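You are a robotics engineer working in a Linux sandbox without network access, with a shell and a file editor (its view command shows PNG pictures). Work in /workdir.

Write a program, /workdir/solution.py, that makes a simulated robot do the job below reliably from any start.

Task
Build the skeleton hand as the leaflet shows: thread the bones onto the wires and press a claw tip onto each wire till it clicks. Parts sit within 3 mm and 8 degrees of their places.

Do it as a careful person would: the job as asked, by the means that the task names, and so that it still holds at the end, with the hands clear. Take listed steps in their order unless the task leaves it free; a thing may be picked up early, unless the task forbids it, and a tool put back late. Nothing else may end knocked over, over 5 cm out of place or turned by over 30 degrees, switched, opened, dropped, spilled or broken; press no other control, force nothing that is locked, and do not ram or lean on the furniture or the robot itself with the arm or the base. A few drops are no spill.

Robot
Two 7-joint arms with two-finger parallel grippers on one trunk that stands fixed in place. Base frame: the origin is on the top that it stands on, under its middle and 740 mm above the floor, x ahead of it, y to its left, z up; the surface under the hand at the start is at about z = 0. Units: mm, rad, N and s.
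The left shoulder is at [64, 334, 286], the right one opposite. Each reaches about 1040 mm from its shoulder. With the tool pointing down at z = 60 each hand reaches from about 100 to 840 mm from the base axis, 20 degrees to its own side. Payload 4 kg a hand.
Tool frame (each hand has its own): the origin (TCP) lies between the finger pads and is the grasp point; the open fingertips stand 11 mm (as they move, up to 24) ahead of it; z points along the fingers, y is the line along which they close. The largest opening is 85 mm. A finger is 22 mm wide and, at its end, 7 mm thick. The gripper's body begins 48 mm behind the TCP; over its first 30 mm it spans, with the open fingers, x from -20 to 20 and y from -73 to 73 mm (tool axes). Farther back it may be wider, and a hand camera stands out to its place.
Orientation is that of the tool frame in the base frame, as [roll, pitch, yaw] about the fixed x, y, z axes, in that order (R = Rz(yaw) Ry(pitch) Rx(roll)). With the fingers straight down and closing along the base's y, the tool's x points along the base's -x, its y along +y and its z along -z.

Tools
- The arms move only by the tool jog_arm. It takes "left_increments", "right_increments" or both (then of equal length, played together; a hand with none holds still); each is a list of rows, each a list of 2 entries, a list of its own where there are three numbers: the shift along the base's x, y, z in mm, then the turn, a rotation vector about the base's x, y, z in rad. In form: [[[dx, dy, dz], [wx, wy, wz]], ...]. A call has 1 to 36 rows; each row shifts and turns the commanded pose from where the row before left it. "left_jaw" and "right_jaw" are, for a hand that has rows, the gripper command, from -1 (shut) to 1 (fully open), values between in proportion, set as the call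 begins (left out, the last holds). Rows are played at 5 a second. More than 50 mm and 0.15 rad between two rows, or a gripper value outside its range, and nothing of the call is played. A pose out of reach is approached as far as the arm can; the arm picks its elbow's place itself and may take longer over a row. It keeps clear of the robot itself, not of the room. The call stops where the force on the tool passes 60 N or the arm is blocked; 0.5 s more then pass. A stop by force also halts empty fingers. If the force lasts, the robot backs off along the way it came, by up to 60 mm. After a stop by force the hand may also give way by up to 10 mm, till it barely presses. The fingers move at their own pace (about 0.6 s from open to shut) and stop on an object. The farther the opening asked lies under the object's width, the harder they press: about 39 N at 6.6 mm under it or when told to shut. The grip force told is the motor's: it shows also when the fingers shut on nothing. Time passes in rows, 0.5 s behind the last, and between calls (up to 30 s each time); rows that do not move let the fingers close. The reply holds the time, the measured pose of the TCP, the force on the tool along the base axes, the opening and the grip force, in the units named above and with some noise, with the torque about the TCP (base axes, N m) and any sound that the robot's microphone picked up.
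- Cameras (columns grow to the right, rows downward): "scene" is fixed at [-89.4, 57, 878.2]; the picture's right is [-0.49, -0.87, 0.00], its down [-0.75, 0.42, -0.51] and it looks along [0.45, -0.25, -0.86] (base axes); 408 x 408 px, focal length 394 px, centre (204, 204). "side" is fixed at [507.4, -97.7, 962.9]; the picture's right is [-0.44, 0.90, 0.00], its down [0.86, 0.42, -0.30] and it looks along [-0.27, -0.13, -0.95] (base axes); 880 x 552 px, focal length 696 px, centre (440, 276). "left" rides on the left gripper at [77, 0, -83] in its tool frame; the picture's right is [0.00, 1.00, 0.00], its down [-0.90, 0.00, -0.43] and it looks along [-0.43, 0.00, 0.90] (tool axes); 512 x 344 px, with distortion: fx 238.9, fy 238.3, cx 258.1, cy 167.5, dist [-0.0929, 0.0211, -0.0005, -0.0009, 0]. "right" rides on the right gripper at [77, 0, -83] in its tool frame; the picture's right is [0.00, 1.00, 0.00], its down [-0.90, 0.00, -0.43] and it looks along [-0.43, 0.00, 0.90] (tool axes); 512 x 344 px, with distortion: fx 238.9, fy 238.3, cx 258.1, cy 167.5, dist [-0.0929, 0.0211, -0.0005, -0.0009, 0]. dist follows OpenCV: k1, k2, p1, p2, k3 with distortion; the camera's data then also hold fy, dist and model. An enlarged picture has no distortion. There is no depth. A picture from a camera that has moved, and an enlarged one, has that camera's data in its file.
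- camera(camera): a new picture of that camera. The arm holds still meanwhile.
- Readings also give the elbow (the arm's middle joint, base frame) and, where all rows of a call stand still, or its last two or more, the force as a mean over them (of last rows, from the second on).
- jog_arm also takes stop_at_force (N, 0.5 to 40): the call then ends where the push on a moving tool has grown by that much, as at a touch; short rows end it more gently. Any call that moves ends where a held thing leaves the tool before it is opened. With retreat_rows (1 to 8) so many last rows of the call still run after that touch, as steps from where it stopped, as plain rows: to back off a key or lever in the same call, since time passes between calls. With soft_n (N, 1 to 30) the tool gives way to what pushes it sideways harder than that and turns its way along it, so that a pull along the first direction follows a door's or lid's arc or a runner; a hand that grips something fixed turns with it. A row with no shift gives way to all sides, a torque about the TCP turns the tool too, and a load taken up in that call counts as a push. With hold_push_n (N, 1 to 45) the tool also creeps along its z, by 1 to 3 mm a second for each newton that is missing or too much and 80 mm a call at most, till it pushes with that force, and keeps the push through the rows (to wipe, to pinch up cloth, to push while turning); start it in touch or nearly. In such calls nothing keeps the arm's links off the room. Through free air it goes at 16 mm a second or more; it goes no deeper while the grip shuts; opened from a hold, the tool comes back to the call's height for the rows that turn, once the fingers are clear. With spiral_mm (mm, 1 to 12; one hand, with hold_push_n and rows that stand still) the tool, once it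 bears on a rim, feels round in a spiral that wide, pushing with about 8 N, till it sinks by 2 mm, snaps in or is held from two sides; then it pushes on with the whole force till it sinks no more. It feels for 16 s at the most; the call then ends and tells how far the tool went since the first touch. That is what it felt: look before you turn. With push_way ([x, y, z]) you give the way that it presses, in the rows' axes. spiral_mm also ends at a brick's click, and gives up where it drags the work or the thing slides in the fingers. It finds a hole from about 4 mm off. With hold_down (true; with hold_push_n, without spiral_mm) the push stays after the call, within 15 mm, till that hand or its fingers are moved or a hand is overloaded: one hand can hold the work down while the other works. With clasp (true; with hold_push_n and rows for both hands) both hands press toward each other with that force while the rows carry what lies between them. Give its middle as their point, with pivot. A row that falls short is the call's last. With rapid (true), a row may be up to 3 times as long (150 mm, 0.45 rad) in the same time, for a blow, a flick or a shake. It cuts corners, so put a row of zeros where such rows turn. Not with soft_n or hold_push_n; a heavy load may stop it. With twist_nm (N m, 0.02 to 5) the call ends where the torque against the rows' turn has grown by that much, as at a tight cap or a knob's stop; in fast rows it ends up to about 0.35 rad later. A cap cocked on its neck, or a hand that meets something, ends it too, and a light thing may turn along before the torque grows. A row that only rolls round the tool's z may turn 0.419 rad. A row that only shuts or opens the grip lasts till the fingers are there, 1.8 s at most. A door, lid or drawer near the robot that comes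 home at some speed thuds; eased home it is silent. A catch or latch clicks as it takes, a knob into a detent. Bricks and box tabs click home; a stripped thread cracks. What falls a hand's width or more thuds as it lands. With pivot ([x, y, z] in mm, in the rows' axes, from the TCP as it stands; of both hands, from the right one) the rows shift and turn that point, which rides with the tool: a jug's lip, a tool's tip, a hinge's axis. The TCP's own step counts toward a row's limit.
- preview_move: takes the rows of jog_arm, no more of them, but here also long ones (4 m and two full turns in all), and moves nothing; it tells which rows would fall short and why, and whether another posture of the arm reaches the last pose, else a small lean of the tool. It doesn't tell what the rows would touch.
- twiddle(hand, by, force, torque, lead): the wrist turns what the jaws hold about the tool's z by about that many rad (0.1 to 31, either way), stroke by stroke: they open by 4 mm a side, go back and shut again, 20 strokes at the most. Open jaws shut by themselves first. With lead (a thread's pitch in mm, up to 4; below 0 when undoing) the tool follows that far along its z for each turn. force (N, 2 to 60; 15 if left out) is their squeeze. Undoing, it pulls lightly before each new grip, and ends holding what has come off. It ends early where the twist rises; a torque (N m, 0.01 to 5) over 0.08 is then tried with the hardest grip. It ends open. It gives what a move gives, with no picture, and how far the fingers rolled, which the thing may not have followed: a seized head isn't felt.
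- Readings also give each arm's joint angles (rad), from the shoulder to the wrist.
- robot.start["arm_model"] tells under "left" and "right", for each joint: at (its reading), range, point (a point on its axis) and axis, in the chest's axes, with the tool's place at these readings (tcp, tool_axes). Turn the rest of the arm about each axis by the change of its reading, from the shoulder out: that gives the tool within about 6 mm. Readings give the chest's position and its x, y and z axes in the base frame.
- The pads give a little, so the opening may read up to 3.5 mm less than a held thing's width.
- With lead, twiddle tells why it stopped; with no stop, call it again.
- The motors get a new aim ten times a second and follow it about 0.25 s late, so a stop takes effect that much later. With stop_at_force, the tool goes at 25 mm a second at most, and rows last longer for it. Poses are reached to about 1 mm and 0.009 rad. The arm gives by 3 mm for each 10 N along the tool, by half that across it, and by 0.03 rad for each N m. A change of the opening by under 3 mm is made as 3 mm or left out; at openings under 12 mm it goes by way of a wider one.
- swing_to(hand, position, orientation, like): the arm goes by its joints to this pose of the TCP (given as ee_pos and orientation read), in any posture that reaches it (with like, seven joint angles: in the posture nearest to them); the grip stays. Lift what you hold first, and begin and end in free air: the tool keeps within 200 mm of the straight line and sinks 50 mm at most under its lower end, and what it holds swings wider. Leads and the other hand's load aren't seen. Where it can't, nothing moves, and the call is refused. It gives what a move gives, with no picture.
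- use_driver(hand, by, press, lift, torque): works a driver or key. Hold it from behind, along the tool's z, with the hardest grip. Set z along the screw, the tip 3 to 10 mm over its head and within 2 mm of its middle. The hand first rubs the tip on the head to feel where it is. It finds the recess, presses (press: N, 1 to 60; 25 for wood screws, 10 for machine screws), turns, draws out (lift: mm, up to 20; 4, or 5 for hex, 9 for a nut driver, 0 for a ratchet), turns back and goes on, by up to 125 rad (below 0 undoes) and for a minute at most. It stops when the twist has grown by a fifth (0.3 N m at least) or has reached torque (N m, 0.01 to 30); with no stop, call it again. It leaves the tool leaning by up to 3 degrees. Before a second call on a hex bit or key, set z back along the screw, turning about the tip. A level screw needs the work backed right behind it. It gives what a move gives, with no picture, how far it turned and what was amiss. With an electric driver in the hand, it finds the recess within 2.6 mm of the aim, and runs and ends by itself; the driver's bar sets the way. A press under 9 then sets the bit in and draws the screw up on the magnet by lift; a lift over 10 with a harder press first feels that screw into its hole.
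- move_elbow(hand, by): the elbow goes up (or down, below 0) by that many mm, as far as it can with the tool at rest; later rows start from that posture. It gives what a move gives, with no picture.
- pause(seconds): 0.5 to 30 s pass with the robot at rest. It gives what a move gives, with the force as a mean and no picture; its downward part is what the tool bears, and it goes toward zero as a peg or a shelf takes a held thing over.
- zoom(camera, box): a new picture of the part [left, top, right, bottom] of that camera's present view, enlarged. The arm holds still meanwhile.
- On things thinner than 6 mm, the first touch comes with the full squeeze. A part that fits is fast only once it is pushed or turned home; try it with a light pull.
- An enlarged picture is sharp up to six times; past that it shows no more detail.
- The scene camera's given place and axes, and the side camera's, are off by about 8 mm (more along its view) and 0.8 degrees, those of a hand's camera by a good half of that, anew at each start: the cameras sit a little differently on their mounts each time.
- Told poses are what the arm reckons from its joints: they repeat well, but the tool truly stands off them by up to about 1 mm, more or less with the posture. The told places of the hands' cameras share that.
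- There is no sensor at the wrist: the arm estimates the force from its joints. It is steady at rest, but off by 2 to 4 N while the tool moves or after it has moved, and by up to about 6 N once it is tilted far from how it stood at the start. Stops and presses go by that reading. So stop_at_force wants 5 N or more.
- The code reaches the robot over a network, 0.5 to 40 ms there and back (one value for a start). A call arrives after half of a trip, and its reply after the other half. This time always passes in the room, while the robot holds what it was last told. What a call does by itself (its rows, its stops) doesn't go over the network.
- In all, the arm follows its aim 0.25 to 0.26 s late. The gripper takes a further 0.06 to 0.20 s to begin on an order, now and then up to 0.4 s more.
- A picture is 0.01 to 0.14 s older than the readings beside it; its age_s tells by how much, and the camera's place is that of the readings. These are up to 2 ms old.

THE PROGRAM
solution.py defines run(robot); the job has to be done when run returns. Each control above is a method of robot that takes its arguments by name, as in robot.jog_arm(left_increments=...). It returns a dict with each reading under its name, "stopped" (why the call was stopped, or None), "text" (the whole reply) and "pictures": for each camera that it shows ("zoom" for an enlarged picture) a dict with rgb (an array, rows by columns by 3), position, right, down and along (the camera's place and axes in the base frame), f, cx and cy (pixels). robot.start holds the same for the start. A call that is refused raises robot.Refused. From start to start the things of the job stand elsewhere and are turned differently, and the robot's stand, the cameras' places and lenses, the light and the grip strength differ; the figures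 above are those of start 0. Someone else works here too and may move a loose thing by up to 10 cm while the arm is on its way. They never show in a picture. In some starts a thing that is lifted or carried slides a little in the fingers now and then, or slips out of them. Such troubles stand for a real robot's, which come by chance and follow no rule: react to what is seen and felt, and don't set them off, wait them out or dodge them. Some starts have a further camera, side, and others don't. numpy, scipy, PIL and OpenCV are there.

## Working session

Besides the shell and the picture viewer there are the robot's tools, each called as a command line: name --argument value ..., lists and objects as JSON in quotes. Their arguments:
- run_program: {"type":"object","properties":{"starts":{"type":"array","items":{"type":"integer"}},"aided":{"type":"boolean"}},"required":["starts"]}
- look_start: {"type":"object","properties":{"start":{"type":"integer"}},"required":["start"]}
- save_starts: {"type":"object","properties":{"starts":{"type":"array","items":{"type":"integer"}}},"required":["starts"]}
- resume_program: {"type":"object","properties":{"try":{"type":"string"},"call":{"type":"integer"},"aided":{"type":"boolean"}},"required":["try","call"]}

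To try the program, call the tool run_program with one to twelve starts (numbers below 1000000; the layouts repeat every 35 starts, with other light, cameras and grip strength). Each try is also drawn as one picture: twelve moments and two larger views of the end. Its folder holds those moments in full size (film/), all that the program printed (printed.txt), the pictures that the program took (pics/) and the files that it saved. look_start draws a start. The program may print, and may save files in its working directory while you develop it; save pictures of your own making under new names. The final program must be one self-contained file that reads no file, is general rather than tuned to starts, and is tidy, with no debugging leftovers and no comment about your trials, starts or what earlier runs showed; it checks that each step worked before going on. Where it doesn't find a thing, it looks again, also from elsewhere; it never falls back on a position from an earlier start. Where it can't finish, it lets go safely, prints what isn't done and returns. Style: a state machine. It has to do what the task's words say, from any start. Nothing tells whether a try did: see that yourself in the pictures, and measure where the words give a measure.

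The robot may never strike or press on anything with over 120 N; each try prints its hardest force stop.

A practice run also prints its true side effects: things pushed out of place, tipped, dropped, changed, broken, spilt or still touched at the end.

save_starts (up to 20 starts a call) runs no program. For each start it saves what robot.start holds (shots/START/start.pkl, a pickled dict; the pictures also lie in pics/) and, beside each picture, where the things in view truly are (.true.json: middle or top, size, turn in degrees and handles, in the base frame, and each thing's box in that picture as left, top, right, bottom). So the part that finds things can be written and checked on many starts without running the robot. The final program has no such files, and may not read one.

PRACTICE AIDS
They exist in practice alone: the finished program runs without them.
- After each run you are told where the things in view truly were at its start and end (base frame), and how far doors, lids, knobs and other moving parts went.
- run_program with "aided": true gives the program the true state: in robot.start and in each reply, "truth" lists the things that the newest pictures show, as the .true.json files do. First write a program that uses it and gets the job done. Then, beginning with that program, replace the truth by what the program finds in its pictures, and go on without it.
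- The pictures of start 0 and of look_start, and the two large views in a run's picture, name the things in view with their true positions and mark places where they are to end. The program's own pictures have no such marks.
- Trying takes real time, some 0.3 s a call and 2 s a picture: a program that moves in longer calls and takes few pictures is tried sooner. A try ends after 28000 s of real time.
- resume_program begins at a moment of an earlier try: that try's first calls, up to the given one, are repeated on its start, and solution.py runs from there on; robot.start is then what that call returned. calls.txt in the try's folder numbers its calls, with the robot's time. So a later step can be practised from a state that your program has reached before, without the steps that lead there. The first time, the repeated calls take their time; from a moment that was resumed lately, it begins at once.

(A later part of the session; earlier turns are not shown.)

```bash
cd /workdir && cat src/c_*.py src/d_*.py
```

```text
# ------------------------------------------------------------------ moving the arms

ROW_SHIFT, ROW_TURN, MOST_ROWS = 47.0, 0.142, 36
BERTHS = (24, 10, 2)
STILL = [[0.0, 0.0, 0.0], [0.0, 0.0, 0.0]]


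class Trouble(Exception):
    """A step went otherwise than planned."""


class Driver:
    """Moves the arms and keeps their latest readings."""

    def __init__(self, robot):
        self.robot, self.state = robot, robot.start
        self.arms = {hand: Arm(hand, robot.start) for hand in HANDS}
        self.heard = ""

    def pose(self, hand):
        return (np.array(self.state[hand + "_ee_pos"], float),
                Rotation.from_euler("xyz", self.state[hand + "_orientation"]).as_matrix())

    def joints(self, hand):
        return np.array(self.state[hand + "_joint angles"], float)

    def opening(self, hand):
        return float(self.state[hand + "_gripper_width"])

    def push(self, hand):
        return float(self.state[hand + "_wrist_force"][2])

    def is_at(self, hand, tcp, tool, within=6.0):
        place, axes = self.pose(hand)
        return np.linalg.norm(place - tcp) < within and np.linalg.norm(turn_between(axes, tool)) < within / 120

    def has_heard_click(self):
        return "snap" in self.heard or "click" in self.heard

    def note(self, reply):
        """Takes over the readings of a move; tells whether it ended at a touch that was asked for."""
        self.state = reply
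        self.heard += " ".join(line for line in reply["text"].splitlines() if line.startswith("heard"))
        stop = reply["stopped"]
        if stop and "as was asked" not in stop:
            raise Trouble(stop)
        return bool(stop)

    def play(self, hand, rows, opening=None, **options):
        if opening is not None:
            options[hand + "_jaw"] = float(np.clip(opening / 42.5 - 1, -1, 1))
        for part in np.array_split(np.array(rows, float), -(-len(rows) // MOST_ROWS)):
            if self.note(self.robot.jog_arm(**{hand + "_increments": part.tolist()}, **options)):
                return True
        return False

    def jaws(self, hand, opening):
        self.play(hand, [STILL], opening)
        return self.opening(hand)

    def line(self, hand, tcp, tool=None, step=ROW_SHIFT, **options):
        """Goes straight to a pose; tells whether a touch ended the move."""
        place, axes = self.pose(hand)
        shift, twist = tcp - place, np.zeros(3) if tool is None else turn_between(axes, tool)
        count = int(max(np.linalg.norm(shift) / step, np.linalg.norm(twist) / ROW_TURN)) + 1
        return self.play(hand, [[shift / count, twist / count]] * count, **options)

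    def lift(self, hand, by, **options):
        return self.line(hand, self.pose(hand)[0] + by * UP, **options)

    def settle(self, hand, tcp, tool):
        """Trims the pose until its reading agrees closely."""
        for _ in range(3):
            if self.is_at(hand, tcp, tool, 0.6):
                break
            self.line(hand, tcp, tool)

    def swing(self, hand, q):
        tcp, tool = (x[0] for x in self.arms[hand].forward(q)[:2])
        try:
            self.note(self.robot.swing_to(hand=hand, position=tcp.tolist(), like=q.tolist(),
                                          orientation=Rotation.from_matrix(tool).as_euler("xyz").tolist()))
        except self.robot.Refused:
            pass

    @staticmethod
    def climb(arm, q, height, level):
        """Postures that lead from q straight up to a height, with the tool set upright on the way if `level`."""
        tcp, tool = (x[0] for x in arm.forward(q)[:2])
        rise = max(0.0, height - tcp[2])
        twist = turn_between(tool, tool_axes(np.arctan2(-tool[0, 1], tool[1, 1]))) * level
        postures = [q]
        for share in np.linspace(0, 1, 2 + int(rise / 60 + np.linalg.norm(twist) / 0.3))[1:]:
            postures.append(arm.follow(postures[-1], tcp + share * rise * UP, turn(share * twist) @ tool))
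            if postures[-1] is None:
                return None
        return postures

    @staticmethod
    def dense(postures):
        steps = [np.linspace(a, b, 2 + int(abs(b - a).max() / 0.025))[1:] for a, b in zip(postures, postures[1:])]
        return np.vstack([postures[:1]] + steps)

    def route(self, room, goal, opening, load, berth):
        """The legs up, over and down to a posture that give the room a berth, or None."""
        arm, start = room.arm, self.joints(room.arm.name)

        def is_clear(leg, spare):
            hand, others = room.gaps(leg, opening, spare, load)
            return hand.min() >= (0.6 * spare if spare else min(hand[0] - 1, 0)) and others.min() >= least

        def way_up(q, height):
            for level in (0, 1):
                postures = self.climb(arm, q, height, level)
                if postures and is_clear(self.dense(postures), 0) and is_clear(postures[-1], berth):
                    return self.dense(postures)
            return None

        least = min(0, room.gaps(np.array([start, goal]), opening)[1].min()) - 8
        ends = []
        for height in (0, 170, 230, 280, 340, 400):
            up, down = way_up(start, height), way_up(goal, height)
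            if up is not None and down is not None:
                ends.append((up, down))
                over = self.dense([up[-1], down[-1]])
                if is_clear(over, berth):
                    return up, over, down[::-1]
        for up, down in ends:
            for azimuth in (0.4, -0.4, 0.9, -0.9, 0.0):
                home = np.array([azimuth, 0.05, 0, 1.65, 0, 1.4]) * arm.signs[:6]
                over = self.dense([up[-1], np.r_[home, up[-1, 6]], np.r_[home, down[-1, 6]], down[-1]])
                if is_clear(over, berth):
                    return up, over, down[::-1]
        return None

    def leg_rows(self, hand, leg):
        tcp, tool = self.arms[hand].forward(leg)[:2]
        effort = np.maximum(np.linalg.norm(np.diff(tcp, axis=0), axis=1) / ROW_SHIFT,
                            np.linalg.norm(turn_between(tool[:-1], tool[1:]), axis=1) / ROW_TURN)
        spent = np.r_[0, np.cumsum(effort)]
        if spent[-1] < 0.02:
            return []
        marks = np.linspace(0, spent[-1], 2 + int(spent[-1]))
        tcp, tool = self.arms[hand].forward(np.array([np.interp(marks, spent, joint) for joint in leg.T]).T)[:2]
        return list(np.stack([np.diff(tcp, axis=0), turn_between(tool[:-1], tool[1:])], 1)) + [STILL]

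    def go(self, room, goal, opening=None, load=None):
        """Brings the arm to a posture by a clear route."""
        hand = room.arm.name
        tcp, tool, joints, _ = (x[0] for x in room.arm.forward(goal))
        for attempt in range(3):
            widest = max(opening or 0, self.opening(hand))
            legs = next(filter(None, (self.route(room, goal, widest, load, berth) for berth in BERTHS)), None)
            if legs is None:
                raise Trouble("there is no clear way for the arm")
            up, over, down = (self.leg_rows(hand, leg) for leg in legs)
            if attempt == 0:
                self.play(hand, (up + over + down)[:-1] or [STILL], opening)
            else:
                self.play(hand, up or [STILL])
                self.swing(hand, legs[1][-1])
                if self.is_at(hand, *(x[0] for x in room.arm.forward(legs[1][-1])[:2]), 12):
                    self.play(hand, down or [STILL])
            elbow = room.arm.forward(self.joints(hand))[2][0, 3]
            if self.is_at(hand, tcp, tool, 10) and (attempt or np.linalg.norm(elbow - joints[3]) < 130):
                return
        raise Trouble("the arm does not get there")

    def travel(self, room, tcp, tool, opening=None, load=None):
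        self.go(room, room.arm.inverse(tcp[None], tool[None])[0][0], opening, load)


# ------------------------------------------------------------------ pictures

CAMERA_AXES = unit(np.array([[0, 1, 0], [-0.903, 0, -0.43], [-0.43, 0, 0.903]])).T
CORNERS = lattice([0, 1], [0, 1], [0, 1])


def tints(rgb):
    """Brightness, redness and yellowness of pixels, all as logarithms."""
    red, green, blue = np.log(np.moveaxis(rgb, -1, 0) + np.float32(2))
    return np.stack([(red + 2 * green + blue) / 4, red - green, green - blue], -1)


def ramp(value, zero, one):
    return np.clip((value - zero) / (one - zero), 0, 1)


def ivory(tint):
    light, red, yellow = np.moveaxis(tint, -1, 0)
    return ramp(yellow - red, 0.03, 0.07) * ramp(red, 0.2, 0.14) * ramp(yellow, 0.38, 0.3) * ramp(light, -1.9, -1.4)


def paint(image, pixels, value):
    """Fills the convex hull of some pixel places."""
    hull = cv2.convexHull(np.clip(pixels.reshape(-1, 2) * 8, -1e6, 1e6).round().astype(np.int32))
    cv2.fillConvexPoly(image, hull, value, shift=3)


class Eye:
    """A hand's camera: how it truly sits on its mount, and the tint that it gives to the bench top."""

    def __init__(self, picture):
        self.size = np.array(picture["rgb"].shape[1::-1])
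        self.focal, self.centre = picture["f"], np.array([picture["cx"], picture["cy"]])
        self.distortion = picture["dist"][:2]
        self.mount, self.bench = np.zeros(6), np.zeros(3, np.float32)

    def box(self, tcp, tool, point, width):
        """The part of the picture to enlarge so that it shows `width` round a point."""
        local = (point - tcp - tool @ CAMERA_PLACE) @ tool @ CAMERA_AXES
        slope = local[:2] / local[2]
        stretch = 1 + self.distortion @ (slope @ slope) ** np.array([1, 2])
        half = self.size / 2 * np.clip(width / local[2] * self.focal / self.size[1], 1 / 6, 0.7)
        middle = np.clip(self.centre + self.focal * stretch * slope, half, self.size - half)
        return np.r_[middle - half, middle + half].round().tolist()


class View:
    """An enlarged picture, with the pose of the hand that took it."""

    def __init__(self, eye, picture, tcp, tool, opening):
        self.eye, self.tcp, self.tool, self.opening = eye, tcp, tool, opening
        self.rgb = np.ascontiguousarray(picture["rgb"])
        self.soft = cv2.GaussianBlur(self.rgb, (0, 0), 0.9)
        self.size = np.array(self.rgb.shape[1::-1])
        self.focal, self.centre = float(picture["f"]), np.array([picture["cx"], picture["cy"]]) - 0.5
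        self.told_origin = np.array(picture["position"], float)
        self.told_axes = Rotation.from_matrix(np.array([picture[k] for k in ("right", "down", "along")]).T).as_matrix()
        self.align()

    def align(self):
        self.origin = self.told_origin + self.told_axes @ self.eye.mount[:3]
        self.axes = self.told_axes @ turn(self.eye.mount[3:] / 500)
        self.free = np.ones(self.size[::-1], np.uint8)
        boxes = np.vstack([finger_boxes(self.opening), BODY_BOXES[:1]])[:, CORNERS, [0, 1, 2]]
        links = [np.vstack([boxes[6 + i], boxes[8][boxes[8][:, 1] * side > 0]]) for i, side in enumerate((1, -1))]
        for corners in list(boxes) + links:
            paint(self.free, self.project(self.tcp + corners @ self.tool.T), 0)

    def project(self, points):
        origin, axes, centre = (x.astype(points.dtype) for x in (self.origin, self.axes, self.centre))
        local = (points - origin) @ axes
        return centre + local[..., :2] * (self.focal / np.maximum(local[..., 2:], 5))

    def scale(self, point):
        """Pixels to the mm at a point."""
        return self.focal / max((point - self.origin) @ self.axes[:, 2], 5)

    def index(self, pixels):
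        column, row = np.moveaxis(np.clip(pixels + 0.5, 0, self.size - 1).astype(int), -1, 0)
        return row, column

    def shows(self, pixels):
        return ((pixels > 1) & (pixels < self.size - 2)).all(-1) & (self.free[self.index(pixels)] > 0)

    def hidden(self, body, others):
        """A mask of what the bodies other than this one take up."""
        mask = np.zeros(self.size[::-1], np.uint8)
        for other in others:
            if other is not body:
                other.paint(self, mask, (IVORY, DARK) if isinstance(other, Part) else (IVORY,))
        return mask

    def colours(self, points, hidden):
        """The smoothed tints at some points, relative to the bench top; NaN where a point isn't in sight."""
        pixels = self.project(points)
        seen = self.shows(pixels) & (hidden[self.index(pixels)] == 0)
        colours = np.full(points.shape, np.nan, np.float32)
        colours[seen] = tints(self.soft[self.index(pixels[seen])]) - self.eye.bench
        return colours

    def tints(self, pixels):
        """The tints, relative to the bench top, on a two-dimensional array of pixel places."""
        rgb = cv2.remap(self.rgb, pixels.astype(np.float32), None, cv2.INTER_LINEAR, borderMode=cv2.BORDER_REPLICATE)
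        return tints(rgb) - self.eye.bench


def crossing(origins, rays):
    """For pairs of rays: by how many mrad they miss each other, where they pass, and how far out that is."""
    normal = np.cross(rays[0], rays[1])
    sine = np.maximum(np.linalg.norm(normal, axis=-1), 1e-6)
    base = origins[1] - origins[0]
    reach = np.array([dot(np.cross(base, ray), normal) for ray in rays[::-1]]) / sine ** 2
    miss = 2000 * dot(base, normal) / sine / np.maximum(abs(reach).sum(0), 1)
    return miss, origins[0] + rays[0] * reach[0, :, None], np.where(sine > 0.08, reach.min(0), 0)


def finger_offsets(view, reach):
    """How the borders of the fingers' grey plates lie off their places in a view, as `Body.edge_offsets` tells it."""
    tip, rows = fingertip(view.opening), []
    for side in (-1, 1):
        inner = side * (view.opening / 2 + 1.65)
        rows += [(inner, tip - back, 0, 0, 1, side, 0, DARK) for back in np.linspace(5, 33, 15)]
        for back, look in ((38.1, DARK), (2.9, STEEL)):
            rows += [(inner + side * out, tip - back, 0, 1, 0, 0, 1, look) for out in np.linspace(1, 4, 8)]
    edges = np.array([(PAD_HALF_WIDTH, *row[:5], 1, 0, 0, -1, row[5] / 100, row[6] / 100, row[7]) for row in rows])
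    view.align()
    view.free[:] = 1
    plates = Body(Shape(edges).shifted((view.tcp - view.origin) @ view.tool), view.origin, view.tool)
    offsets = plates.edge_offsets(view, 0 * view.free, reach)
    return np.c_[offsets[:, :3] @ view.told_axes, offsets[:, 3:6] @ view.told_axes / 500, offsets[:, 6:]]


def calibrate(eye, groups, closeups):
    """Finds a camera's mount and tint from groups of views, one group to a pose, and from close views of the fingers.

    Gives the points that the groups share.
    """
    views = [view for group in groups for view in group]
    colours = np.vstack([tints(view.rgb[::6, ::6][view.free[::6, ::6] > 0]) for view in views])
    bench = np.median(colours, axis=0)
    for _ in range(5):
        bench = np.median(colours[(abs(colours - bench) < (0.7, 0.05, 0.05)).all(1)], axis=0)
    eye.bench = bench.astype(np.float32)

    sift, marks = cv2.SIFT_create(contrastThreshold=0.02), []
    for group in groups:
        found = []
        for view in group:
            grey = cv2.cvtColor(view.rgb, cv2.COLOR_RGB2GRAY)
            spots, looks = sift.detectAndCompute(cv2.convertScaleAbs(grey, alpha=120 / np.exp(bench[0])), view.free)
            if spots:
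                slopes = (np.array([spot.pt for spot in spots]) - 0.25 - view.centre) / view.focal
                found.append(np.c_[unit(np.c_[slopes, np.ones(len(spots))]),
                                   np.tile(np.r_[view.told_origin, view.told_axes.ravel()], (len(spots), 1)), looks])
        marks += [np.vstack(found)] if found else []

    def cross(mount, pairs):
        axes = pairs[..., 6:15].reshape(2, -1, 3, 3)
        rays = pairs[..., :3] @ turn(mount[3:] / 500).T
        return crossing(pairs[..., 3:6] + axes @ mount[:3], np.einsum("pnij,pnj->pni", axes, rays))

    pairs, weights = [], []
    for first, second in itertools.combinations(marks, 2):
        matches = cv2.BFMatcher().knnMatch(first[:, 15:].astype(np.float32), second[:, 15:].astype(np.float32), k=2)
        both = np.array([(m[0].queryIdx, m[0].trainIdx) for m in matches
                         if len(m) == 2 and m[0].distance < 0.75 * m[1].distance], int).reshape(-1, 2)
        pair = np.array([first[both[:, 0], :15], second[both[:, 1], :15]])
        miss, points, reach = cross(np.zeros(6), pair)
        good = (abs(miss) < 35) & (reach > 80) & (reach < 900) & (points[:, 2] > -25) & (points[:, 2] < 280)
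        pairs.append(pair[:, good])
        weights += [min(1, 40 / max(good.sum(), 1)) ** 0.5] * good.sum()
    pairs, borders = np.concatenate(pairs, 1), np.zeros((0, 8))
    for tolerance, reach in zip(np.repeat([10, 3.3, 1.6, 1.6], [3, 3, 2, 5]), [0] * 8 + [4, 3, 2, 1.2, 0.8]):
        if reach:
            borders = np.vstack([finger_offsets(view, reach) for view in closeups])
        trust = 0.3 * np.array(weights) / np.hypot(1, cross(eye.mount, pairs)[0] / tolerance)
        sure = np.sqrt(borders[:, 7]) / np.hypot(1, 2 * borders[:, 6] / max(reach, 0.1))
        eye.mount = least_squares(lambda mount: np.r_[trust * cross(mount, pairs)[0], mount / 4,
                                                      sure * (borders[:, 6] + borders[:, :6] @ (mount - eye.mount))], eye.mount).x
    for view in views:
        view.align()
    miss, points, _ = cross(eye.mount, pairs)
    return points[abs(miss) < 3.3]
```

```bash
cd /workdir && cat src/e_*.py
```

```text
# ------------------------------------------------------------------ shapes, and fitting them to pictures

IVORY, DARK, STEEL = 0, 1, 2


class Shape:
    """A rigid body: rows of (point, tangent, both faces' normals, look) for its edges, and its convex pieces."""

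    def __init__(self, edges=None, pieces=()):
        self.edges = np.zeros((0, 13)) if edges is None else edges
        self.pieces = list(pieces)

    def __add__(self, other):
        return Shape(np.vstack([self.edges, other.edges]), self.pieces + other.pieces)

    def shifted(self, shift):
        return Shape(self.edges + np.r_[shift, np.zeros(10)], [(points + shift, look) for points, look in self.pieces])


def turned(profile, look, sides=36, step=2.5, ends=(True, True)):
    """A solid of revolution about z from its (height, radius) corners."""
    corners = np.array(profile, float)
    outward, around = heading(circle(sides)), heading(circle(sides) + np.pi / 2)
    before, after = heading(circle(sides) - np.pi / sides), heading(circle(sides) + np.pi / sides)
    slopes = [(-1.0, 0.0)] + [unit(np.array([-dr, dz])) for dz, dr in np.diff(corners, axis=0)] + [(1.0, 0.0)]
    rings = [z * UP + radius * outward for z, radius in corners]
    rows = []
    for i, ring in enumerate(rings):
        if (i > 0 or ends[0]) and (i < len(rings) - 1 or ends[1]):
            rows.append(np.c_[ring, around, *[up * UP + out * outward for up, out in slopes[i:i + 2]]])
    for low, high, (up, out) in zip(rings, rings[1:], slopes[1:]):
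        count = int(np.linalg.norm(high[0] - low[0]) / step) + 1
        rows += [np.c_[low + (k + 0.5) / count * (high - low), unit(high - low), up * UP + out * before, up * UP + out * after]
                 for k in range(count)]
    edges = np.vstack(rows)
    return Shape(np.c_[edges, np.full(len(edges), look)], [(np.vstack(pair), look) for pair in zip(rings, rings[1:])])


def slab(half, look):
    """A box on z = 0, from half its length, half its width and its height."""
    rows = []
    for out in heading(circle(4)).round():
        along = np.cross(UP, out)
        reach = abs(along) @ half - 8
        for offset, up in itertools.product(np.linspace(-reach, reach, int(reach / 3)), (1, -1)):
            rows.append(np.r_[(out + UP * (up > 0)) * half + offset * along, along, out, up * UP, look])
    return Shape(np.array(rows), [((CORNERS * (2, 2, 1) - (1, 1, 0)) * half, look)])


def rod(start, end, radius):
    """An ivory piece of which only the rough bulk is known."""
    ball = radius * heading(*lattice(circle(8), [-1.2, -0.4, 0.4, 1.2]).T)
    return Shape(pieces=[(np.vstack([ball + start, ball + end]), IVORY)])


class Kind:
    """A kind of part. Its own z runs along its bore, from the middle of its widest stretch."""

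    def __init__(self, name, profile, point=()):
        self.name, self.profile = name, np.array(profile + point, float)
        self.foot, self.head = -self.profile[0, 0], self.profile[-1, 0]
        self.length, self.radius = self.foot + self.head, self.profile[:, 1].max()
        self.ivory_head = profile[-1][0]
        self.rim = self.profile[self.profile[:, 1] == self.radius, 0][-2:]
        self.shape = turned(profile, IVORY, ends=(True, not point))
        if point:
            self.shape += turned(profile[-1:] + point, DARK, ends=(False, True))


def bone_profile(length):
    end = [(length / 2 - depth, radius) for depth, radius in ((9, 7.4), (5, 10.5), (2, 10.5), (0, 8.7))]
    return tuple([(-z, radius) for z, radius in end[::-1]] + end)


LONG = Kind("long bone", bone_profile(42))
SHORT = Kind("short bone", bone_profile(27))
CLAW = Kind("claw tip", ((-10.2, 8.3), (-8.7, 9.5), (0, 9.5), (6.8, 6), (11.8, 4.7)), ((18.8, 3.5), (25.8, 1.1)))
KINDS = (LONG, SHORT, CLAW)
CLAW_DROOP = 0.28
CLAW_DEPTH = 10.5

FINGERS = ("thumb", "index finger", "middle finger", "ring finger", "little finger")
WIRE_PLACES = np.array([-72.0, -34.0, 0.0, 34.0, 67.0])
KNUCKLE_TOPS = np.array([57.0, 88.0, 94.0, 89.0, 76.0])
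LEAFLET_STACKS = ((LONG, CLAW),) + 4 * ((LONG, SHORT, CLAW),)
WIRE_TIPS = KNUCKLE_TOPS + [sum(kind.length for kind in stack[:-1]) + CLAW_DEPTH for stack in LEAFLET_STACKS]
KNUCKLE = ((-14, 6.5), (-11, 9.0), (-8, 10.3), (-4, 10.9), (-1.5, 10.4), (0, 9.3))
PALM_BASE = np.array([95.0, 50.0, 16.0])


def palm_shape(stacks):
    """The palm, its x along the row of wires, with the parts that each wire bears."""
    shape = slab(PALM_BASE, DARK) + rod((-18, 0, 24), (18, 0, 24), 14)
    for x, top, tip, stack in zip(WIRE_PLACES, KNUCKLE_TOPS, WIRE_TIPS, stacks):
        shape += turned(KNUCKLE, IVORY, ends=(False, True)).shifted((x, 0, top)) + rod((0.35 * x, 0, 38), (x, 0, top - 12), 8)
        for kind in stack:
            shape += kind.shape.shifted((x, 0, top + kind.foot))
            top += kind.length
        if top < tip:
            shape += turned(((top + 1, 2), (tip - 1.5, 2)), STEEL, 16, 4, (False, False)).shifted((x, 0, 0))
    return shape


class Body:
    """A shape at a place."""

    def __init__(self, shape, place, axes):
        self.shape, self.place, self.axes = shape, np.array(place, float), np.array(axes, float)

    def world(self, points):
        return self.place + points @ self.axes.T

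    def paint(self, view, image, looks, value=1):
        for points, look in self.shape.pieces:
            if look in looks:
                paint(image, view.project(self.world(points)), value)
        return image

    def outline(self, view, hidden):
        """The points of the outline that a view shows: places, pixels, outward directions and looks."""
        edges = self.shape.edges
        rays = edges[:, :3] - (view.origin - self.place) @ self.axes
        edges = edges[dot(edges[:, 6:9], rays) * dot(edges[:, 9:12], rays) < 0]
        points = self.world(edges[:, :3])
        pixels = view.project(points)
        along, out = (view.project(points + step @ self.axes.T) - pixels
                      for step in (edges[:, 3:6], edges[:, 6:9] + edges[:, 9:12]))
        normals = unit(along[:, ::-1] * (1, -1))
        normals *= np.sign(dot(normals, out))[:, None]
        covered = self.paint(view, hidden.copy(), (IVORY,))
        beyond = view.index(pixels + normals * max(2.0, 0.7 * view.scale(self.place)))
        keep = view.shows(pixels) & (covered[beyond] == 0) & (hidden[view.index(pixels)] == 0)
        return points[keep], pixels[keep], normals[keep], edges[keep, 12]

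    def edge_offsets(self, view, hidden, reach):
        """Looks for the outline within `reach` of where it is expected: points, how they move, offsets, trust."""
        points, pixels, normals, looks = self.outline(view, hidden)
        if len(points) < 6:
            return np.zeros((0, 8))
        scale = view.focal / ((points - view.origin) @ view.axes[:, 2])
        pitch = np.clip(0.25 * scale, 0.7, 2.0)
        count = int(np.clip(np.median(reach * scale / pitch), 2, 30))
        across, side = pitch[:, None] * normals, pitch[:, None] * normals[:, ::-1] * (1, -1)
        lines = pixels[:, None] + np.arange(-count - 4.5, count + 5)[:, None] * across[:, None]
        tint = np.mean([view.tints(lines + shift * side[:, None]) for shift in (-2, -1, 0, 1, 2)], axis=0)
        sums = np.cumsum(tint, axis=1)
        middle = np.arange(4, 2 * count + 5)
        inside, outside = ((sums[:, middle + 4 * k] - sums[:, middle + 4 * k - 4]) / 4 for k in (0, 1))
        jump = (tint[:, middle] - tint[:, middle + 1]) + 0.5 * (tint[:, middle - 1] - tint[:, middle + 2])
        sharp = np.linalg.norm(jump * (1, 0.7, 0.7), axis=-1)
        sharp /= sharp + 0.15
        change = ivory(inside) - ivory(outside)
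        darker = ramp(outside[..., 0] - inside[..., 0], -0.1, 0.15) * (1 - ivory(inside))
        score = sharp * np.choose(looks.astype(int)[:, None], [ramp(change, -0.25, 1) + 0.15 * ivory(inside), darker, 0.5])
        score *= np.exp(-0.5 * ((middle - count - 4) / (count + 1)) ** 2)
        best = score.argmax(1)
        rows = np.arange(len(best))
        left, peak, right = (sharp[rows, np.clip(best + k, 0, 2 * count)] for k in (-1, 0, 1))
        fine = np.clip((right - left) / np.maximum(2 * (2 * peak - left - right), 1e-3), -0.5, 0.5)
        sideways = unit(np.cross(points - view.origin, (normals[:, ::-1] * (1, -1)) @ view.axes[:, :2].T))
        sideways *= np.sign(dot(sideways, normals @ view.axes[:, :2].T))[:, None]
        trust = score[rows, best] / (0.3 ** 2 + (0.6 / scale) ** 2) * min(1, 60 / len(points)) ** 0.5
        return np.c_[sideways, np.cross(points - self.place, sideways), (best + fine - count) * pitch / scale, trust]

    def fit(self, views, play, reaches=(5, 3, 2, 1.2, 1), others=(), frame=np.eye(3)):
        """Moves the body onto what the views show. `play` bounds its shifts along and turns about the frame's axes."""
        views = [(view, view.hidden(self, others)) for view in views]
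        both = np.kron(np.eye(2), frame)
        stiffness = both @ np.diag(1 / np.maximum(play, 1e-4) ** 2) @ both.T
        moved = np.zeros(6)
        for reach in reaches:
            rows = np.vstack([self.edge_offsets(view, hidden, reach) for view, hidden in views] + [np.zeros((0, 8))])
            slopes, offsets, step = rows[:, :6], rows[:, 6], np.zeros(6)
            for width in (reach, reach / 2, reach / 3, reach / 3):
                weighted = slopes.T * 0.2 * rows[:, 7] / (1 + ((offsets - slopes @ step) / width) ** 2)
                step = np.linalg.solve(weighted @ slopes + stiffness, weighted @ offsets - stiffness @ moved)
            moved += step
            self.place, self.axes = self.place + step[:3], turn(step[3:]) @ self.axes
        return self

    def likeness(self, view, others=()):
        """From 0 to 1: how well the ivory in a view agrees with the body's; None if too little of it is in sight."""
        mask = np.zeros(view.size[::-1], np.uint8)
        point_first = isinstance(self, Part) and self.axes[:, 2] @ (view.origin - self.place) > 0
        for look in (IVORY, DARK) if point_first else (DARK, IVORY):
            self.paint(view, mask, (look,), 1 + look)
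        left, top, width, height = cv2.boundingRect(mask)
        margin = int(3 * view.scale(self.place)) + 2
        window = slice(max(top - margin, 0), top + height + margin), slice(max(left - margin, 0), left + width + margin)
        free = (view.free[window] > 0) & (view.hidden(self, others)[window] == 0)
        inside, near = (mask[window] == 1), cv2.dilate(mask[window], disc(margin)) > 0
        if (inside & free).sum() < max(30, 0.5 * inside.sum()):
            return None
        tint = tints(view.soft[window]) - view.eye.bench
        seen, dark = ivory(tint), (mask[window] == 2) & free
        score = seen[inside & free].sum() / ((inside & free).sum() + seen[near & free & (mask[window] == 0)].sum())
        if isinstance(self, Part) and dark.sum() > 8:
            darker = np.median(tint[inside & free, 0]) - tint[dark, 0]
            score *= 0.6 + 0.4 * min(1, ramp(darker, 0.15, 0.45).mean() / 0.85)
        return float(score)
```

```bash
cd /workdir && cat src/f_*.py
```

```text
# ------------------------------------------------------------------ finding things on the bench

LEAFLET_LEAN, LEAFLET_WIDTH, LEAFLET_DEPTH, LEAFLET_HEIGHT = 0.577, 420.0, 200.0, 268.0
BOARD_TOP, PEG_TOP = 12.0, 20.0
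BOARD_PEGS = lattice([-72.0, -24.0, 24.0, 72.0], [-24.0, 24.0])
VOXEL = 4.0
LIKELY = 0.62


class Part(Body):
    """A loose bone or claw tip."""

    def __init__(self, kind, place, axis):
        side = unit(np.cross(axis, (0.6, 0.1, 0.79)))
        super().__init__(kind.shape, place, np.c_[side, np.cross(axis, side), axis])
        self.kind, self.failures = kind, 0

    @property
    def axis(self):
        """The way from its foot to its head; a bone's head is its upper end."""
        return self.axes[:, 2] if self.kind is CLAW or self.axes[2, 2] >= 0 else -self.axes[:, 2]

    @property
    def stands(self):
        return self.axis[2] > 0.985

    def adopt(self, other):
        self.place, self.axes = other.place, other.axes

    def refind(self, views, play, shifts, others=(), frame=np.eye(3)):
        """Fits it to some views; where that doesn't suit them well, also from places a little aside."""
        trials = []
        for shift in np.vstack([np.zeros(3), shifts]):
            part = Part(self.kind, self.place + frame @ shift, self.axes[:, 2]).fit(views, play, (5, 3, 2, 1.2, 0.8, 0.8), others, frame)
            trials.append((agreement(part, views, others, 30) + 0.04 * (not trials), part))
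            if trials[0][0] > 0.9:
                break
        self.adopt(max(trials, key=lambda trial: trial[0])[1])
        return self

    def carried(self, tcp, tool):
        """Where it is, if its present place is reckoned from a tool with this pose."""
        return Part(self.kind, tcp + tool @ self.place, tool @ self.axes[:, 2])

    def seen_from(self, tcp, tool):
        """The same part reckoned from a tool, a bone with its head toward the wrist."""
        axis = self.axes[:, 2] @ tool
        return Part(self.kind, (self.place - tcp) @ tool, axis if self.kind is CLAW or axis[2] < 0 else -axis)

    def gripped(self, tcp, tool):
        """The same part reckoned from a tool, once its jaws have centred it and turned it square."""
        axis, level = self.axes[:, 2], np.cross(tool[:, 1], UP)
        square = level * np.sign(axis @ level) * np.hypot(*axis[:2]) + axis[2] * UP
        return Part(self.kind, self.place - tool[:, 1] * ((self.place - tcp) @ tool[:, 1]), unit(square)).seen_from(tcp, tool)

    def skin(self):
        return self.world(self.shape.edges[:, :3])

    def bottom(self):
        return self.skin()[:, 2].min()

    def depth(self, points):
        """About how deep points lie inside it."""
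        along = (points - self.place) @ self.axes[:, 2]
        out = np.linalg.norm(points - self.place - along[..., None] * self.axes[:, 2], axis=-1)
        return np.min([np.interp(along, *self.kind.profile.T) - out, along + self.kind.foot, self.kind.head - along], axis=0)


class Palm(Body):
    """The palm, with the parts that are on its wires."""

    def __init__(self, place, yaw, stacks):
        super().__init__(palm_shape(stacks), place, turn(yaw * UP))
        self.stacks = stacks

    @property
    def yaw(self):
        return np.arctan2(self.axes[1, 0], self.axes[0, 0])

    def seat(self, wire):
        """Where the next part comes to rest on a wire."""
        top = KNUCKLE_TOPS[wire] + sum(kind.length for kind in self.stacks[wire])
        return self.world(np.array([WIRE_PLACES[wire], 0, top]))

    def tip(self, wire):
        return self.world(np.array([WIRE_PLACES[wire], 0, WIRE_TIPS[wire]]))

    def bearing(self, wire, kind):
        """The palm as it is with one more part on a wire."""
        return Palm(self.place, self.yaw, [stack + (kind,) * (i == wire) for i, stack in enumerate(self.stacks)])


def agreement(body, views, others=(), percentile=60):
    scores = [score for score in (body.likeness(view, others) for view in views) if score is not None]
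    return float(np.percentile(scores, percentile)) if scores else 0.0


def fills(part, palm, view):
    """The share of the place of a part on the palm that a view shows filled with ivory."""
    place = part.paint(view, np.zeros(view.size[::-1], np.uint8), (IVORY,))
    place = (place > 0) & (view.free > 0) & (cv2.dilate(view.hidden(part, [palm]), disc(2)) == 0)
    return float(ivory(tints(view.soft[place]) - view.eye.bench).mean()) if place.sum() > 60 else 0.0


def best_views(views, place, count):
    seeing = [view for view in views if view.shows(view.project(place + 9 * (2 * CORNERS - 1))).mean() > 0.8]
    return sorted(seeing, key=lambda view: -view.scale(place))[:count]


def mosaic(groups, points, bodies=()):
    """The median tint that the poses see at each point, looking past some bodies."""
    layers = np.full((len(groups),) + points.shape, np.nan, np.float16)
    for layer, group in zip(layers, groups):
        for view in group:
            colours = view.colours(points, cv2.dilate(view.hidden(None, bodies), disc(2)))
            np.copyto(layer, colours, where=np.isfinite(colours))
    middle = np.isfinite(layers).sum(0, keepdims=True) // 2
    median = np.take_along_axis(np.sort(layers, axis=0), np.minimum(middle, len(groups) - 1), 0)[0]
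    return np.nan_to_num(median.astype(np.float32), posinf=0, neginf=0)


def find_walls(groups):
    """The x of the wall ahead and the y of the one to the right: where the grey bench gives way to their olive."""
    xs, ys = np.arange(60.0, 900, 5), np.arange(-900.0, -200, 5)
    light, red, yellow = np.moveaxis(mosaic(groups, lattice(xs, ys, [0.0])).reshape(len(xs), len(ys), 3), -1, 0)
    wall = ((yellow - red > 0.035) & (light < -0.2)).astype(float) - ((yellow - red < 0.025) & (light < 0.2) & (light != 0))
    right = ys[np.argmax(np.cumsum(wall[xs < 450].mean(0)))]
    ahead = xs[np.argmin(np.cumsum(wall[:, (ys > right) & (ys < right + 130)].mean(1)))]
    return max(ahead, 560), right


def find_leaflets(cloud):
    """The heights of the leaflets, from the points found on their leaning faces."""
    heights = np.zeros(MAP_SHAPE, np.float32)
    cloud = cloud[(cloud[:, 2] > 25) & (cloud[:, 0] > 330)]
    for _ in range(4):
        if len(cloud) < 20:
            break
        foot, y = cloud[:, 0] - LEAFLET_LEAN * cloud[:, 2], cloud[:, 1]
        trials = lattice(np.linspace(0, len(cloud) - 1, 60), np.arange(-0.5, 0.5, 0.02))
        seed, skew = trials[:, 0].astype(int), trials[:, 1:]
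        on = (abs(foot - foot[seed, None] - skew * (y - y[seed, None])) < 3.5) & (abs(y - y[seed, None]) < LEAFLET_WIDTH)
        best = on.sum(1).argmax()
        spread = np.sort(y[on[best]])
        runs = np.split(spread, np.flatnonzero(np.diff(spread) > 75) + 1)
        low, high = max(runs, key=len)[[0, -1]]
        on = on[best] & (y >= low) & (y <= high)
        if on.sum() < 20 or np.ptp(cloud[on, 2]) < 50:
            break
        skew, front = np.polyfit(y[on], foot[on], 1)
        low, high = low - 30, max(high + 30, low + LEAFLET_WIDTH)
        behind = MAP_X - front - skew * MAP_Y
        along = MAP_Y + skew * behind
        tent = (behind > -1) & (behind < LEAFLET_DEPTH) & (along > low - abs(skew) * 100) & (along < high + abs(skew) * 100)
        heights = np.maximum(heights, tent * np.minimum((behind + 2) / LEAFLET_LEAN, LEAFLET_HEIGHT)).astype(np.float32)
        cloud = cloud[(y < low) | (y > high)]
    return heights


class Votes:
    """For each small cube above the bench: the share of the views in which it looks like ivory, or black."""

    def __init__(self, views, low, high, leaflets):
        self.corner = np.r_[low, 2.0]
        axes = [np.arange(*ends, VOXEL) for ends in zip(self.corner, np.r_[high, 96])]
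        points = lattice(*axes).astype(np.float32)
        free = np.flatnonzero(leaflets[cells(points)] < np.maximum(points[:, 2] - 4, 8))
        total, black, count = np.zeros((3, len(points)), np.float32)
        for view in views:
            pixels = view.project(points[free])
            seen = view.shows(pixels)
            tint, index, seen = tints(view.soft) - view.eye.bench, view.index(pixels[seen]), free[seen]
            total[seen] += ivory(tint)[index]
            black[seen] += ramp(tint[..., 0], -0.45, -0.9)[index]
            count[seen] += 1
        self.share, self.black = ((x / np.maximum(count, 2.5)).reshape([len(axis) for axis in axes]) for x in (total, black))
        self.points = points.reshape(self.share.shape + (3,))

    def at(self, points, black=False):
        index = np.moveaxis((points - self.corner) / VOXEL, -1, 0)
        return ndimage.map_coordinates(self.black if black else self.share, index, order=1, mode="nearest")


def find_palm(votes, views, stacks):
    core = np.array([(x * share, 0, 38 + share * (top - 45)) for x, top in zip(WIRE_PLACES, KNUCKLE_TOPS) for share in (0.8, 1, 1)])
    beside = np.vstack([core + (0, 20, 0), core - (0, 20, 0), core[[2, -1]] * (1.3, 1, 1)])
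    level = votes.share[:, :, int(84 / VOXEL)]
    spots = votes.points[:, :, 0].reshape(-1, 3)[np.argsort(-level, axis=None)[:min(600, (level > 0.45).sum())]] * (1, 1, 0)
    if not len(spots):
        return None
    scores = np.array([votes.at(spots[:, None] + core @ turn(yaw * UP).T).mean(1)
                       - votes.at(spots[:, None] + beside @ turn(yaw * UP).T).mean(1) for yaw in circle(120)])
    yaw, spot = np.unravel_index(scores.argmax(), scores.shape)
    views = best_views(views, spots[spot] + 70 * UP, 10)
    palms = [Palm(spots[spot] + shift * heading(circle(120)[yaw]), circle(120)[yaw] + flip, stacks)
             .fit(views, np.array([9, 9, 1, 0, 0, 0.1]), (8, 5, 3, 2, 1.5))
             for flip, shift in ((0, 0), (np.pi, 0), (np.pi, 34), (np.pi, -34), (0, 34), (0, -34))]
    palm = max(palms, key=lambda palm: agreement(palm, views))
    return palm if agreement(palm, views) > LIKELY else None


def guesses(votes, seed):
    """For each kind, standing and lying: the pose near a seed that suits the votes best."""
    grid = lattice(*[np.arange(-15, 16, 3.0)] * 2, np.arange(-27, 31, 3.0))
    for kind in KINDS:
        depth = Part(kind, np.zeros(3), UP).depth(grid)
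        core, shell = grid[(depth > 0.5) & (grid[:, 2] < kind.ivory_head)][::5], grid[(depth < -2.5) & (depth > -6)][::13]
        droop, rest = (-CLAW_DROOP, 9.1) if kind is CLAW else (0, kind.radius)
        for axes, height in (([UP], kind.foot), (heading(circle(24)[:24 if kind is CLAW else 12], droop), rest)):
            places = seed * (1, 1, 0) + lattice(*[np.arange(-12, 13, 4.0)] * 2, height + np.array([0, 5, BOARD_TOP]))
            trials = [Part(kind, np.zeros(3), axis) for axis in axes]
            scores = np.array([votes.at(places[:, None] + part.world(core)).mean(1)
                               - votes.at(places[:, None] + part.world(shell)).mean(1) for part in trials])
            if kind is CLAW:
                scores += 0.4 * np.array([votes.at(places + 17 * axis, black=True) for axis in axes])
            axis, place = np.unravel_index(scores.argmax(), scores.shape)
            if scores.max() > 0.15:
                yield Part(kind, places[place], axes[axis])


def find_parts(votes, views, palm, known):
    """The loose parts, other than the known ones."""
    local = (votes.points - palm.place) @ palm.axes
    votes.share[(abs(local[..., 0]) < 90) & (abs(local[..., 1]) < 18)] = 0
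    for part in known:
        votes.share[part.depth(votes.points) > -4] = 0
    strength, parts = ndimage.uniform_filter(votes.share, 3)[:, :, :12], list(known)
    for _ in range(40):
        if strength.max() < 0.45:
            break
        index = np.unravel_index(strength.argmax(), strength.shape)
        seed, near = votes.points[index], tuple(slice(max(i - 12, 0), i + 13) for i in index[:2])
        others = [body for body in parts + [palm] if np.linalg.norm(body.place - seed) < 200]
        seeing = best_views(views, seed, 10)
        trials = [part.fit(seeing, np.array([5, 5, 4, 0.2, 0.2, 0.2]), (4, 3, 2, 1.5), others) for part in guesses(votes, seed)]
        for part in trials:
            part.score = agreement(part, seeing, others)
        part = max(trials, key=lambda part: part.score, default=None)
        strength[near][np.linalg.norm((votes.points[near][:, :, :12] - seed)[..., :2], axis=-1) < 9] = 0
        if part and part.score > LIKELY and all(other.depth(part.place) < -4 for other in parts):
            parts.append(part)
            strength[near][part.depth(votes.points[near])[:, :, :12].max(2) > -4] = 0
            votes.share[near][part.depth(votes.points[near]) > -2] = 0
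    return parts[len(known):]


def find_clutter(groups, bodies, leaflets):
    """The heights of the peg boards, and of all else that lies about, taken to be about as high as it is wide."""
    rows = slice(*cells(np.array([[0.0, 0.0], [760.0, 0.0]]))[0])
    points = np.stack([MAP_X[rows], MAP_Y[rows], np.full(MAP_X[rows].shape, BOARD_TOP)], -1).astype(np.float32)
    light, red, yellow = np.moveaxis(mosaic(groups, points, bodies), -1, 0)
    light = light - cv2.medianBlur(np.clip(128 + 100 * light, 0, 255).astype(np.uint8), 151) / 100 + 1.28
    boards, clutter = np.zeros((2,) + MAP_SHAPE, np.float32)
    wood = (abs(red - 0.24) < 0.08) & (abs(yellow - red) < 0.06)
    wood = cv2.morphologyEx(wood.astype(np.uint8), cv2.MORPH_OPEN, disc(1))
    for contour in cv2.findContours(wood, cv2.RETR_EXTERNAL, cv2.CHAIN_APPROX_NONE)[0]:
        corners = cv2.boxPoints(cv2.minAreaRect(contour))
        ends = points[0, 0, :2] + CELL * corners[:, ::-1]
        short, long = sorted([ends[1] - ends[0], ends[2] - ends[1]], key=np.linalg.norm)
        if abs(np.linalg.norm(long) - 188) < 14 and abs(np.linalg.norm(short) - 90) < 12:
            paint(boards[rows], corners + unit(corners - corners.mean(0)), BOARD_TOP)
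            for peg in ends.mean(0) + BOARD_PEGS @ unit(np.array([long, short])):
                raise_disc(boards, peg, 3, PEG_TOP)
    odd = (np.hypot(red, yellow) > 0.09) | (light < -0.62) | (light > 0.3)
    odd &= cv2.dilate((boards + leaflets)[rows], disc(3)) == 0
    for body in bodies:
        odd &= cv2.dilate(heights_of(body)[rows], disc(2)) == 0
    odd = ndimage.binary_fill_holes(cv2.morphologyEx(odd.astype(np.uint8), cv2.MORPH_OPEN, disc(1)))
    labels, count = ndimage.label(odd)
    widths = 2 * CELL * np.array(ndimage.maximum(ndimage.distance_transform_edt(odd), labels, range(count + 1)))
    clutter[rows] = cv2.dilate((np.clip(1.1 * widths, 10, 70)[labels] * odd).astype(np.float32), disc(1))
    return boards, clutter


def heights_of(body, heights=None):
    """Enters a part or the palm into a height map."""
    heights = np.zeros(MAP_SHAPE, np.float32) if heights is None else heights
    if isinstance(body, Part):
        skin = body.skin()
        np.maximum.at(heights, cells(skin), skin[:, 2])
        if body.stands:
            raise_disc(heights, body.place, body.kind.radius - 1, skin[:, 2].max() if body.kind is not CLAW else body.place[2])
        return heights
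    local = np.stack([MAP_X - body.place[0], MAP_Y - body.place[1]], -1) @ body.axes[:2, :2]
    for half, top in ((PALM_BASE[:2] + 1, PALM_BASE[2]), ((72, 11), 76), ((32, 19), 55)):
        np.maximum(heights, top * (abs(local) < half).all(-1), out=heights, casting="unsafe")
    for wire, stack in enumerate(body.stacks):
        seat = body.seat(wire)
        raise_disc(heights, seat, 11, seat[2] - 20 * (CLAW in stack))
        raise_disc(heights, seat, 5 if CLAW in stack else 2.5, max(seat[2], body.tip(wire)[2]))
    return heights
```

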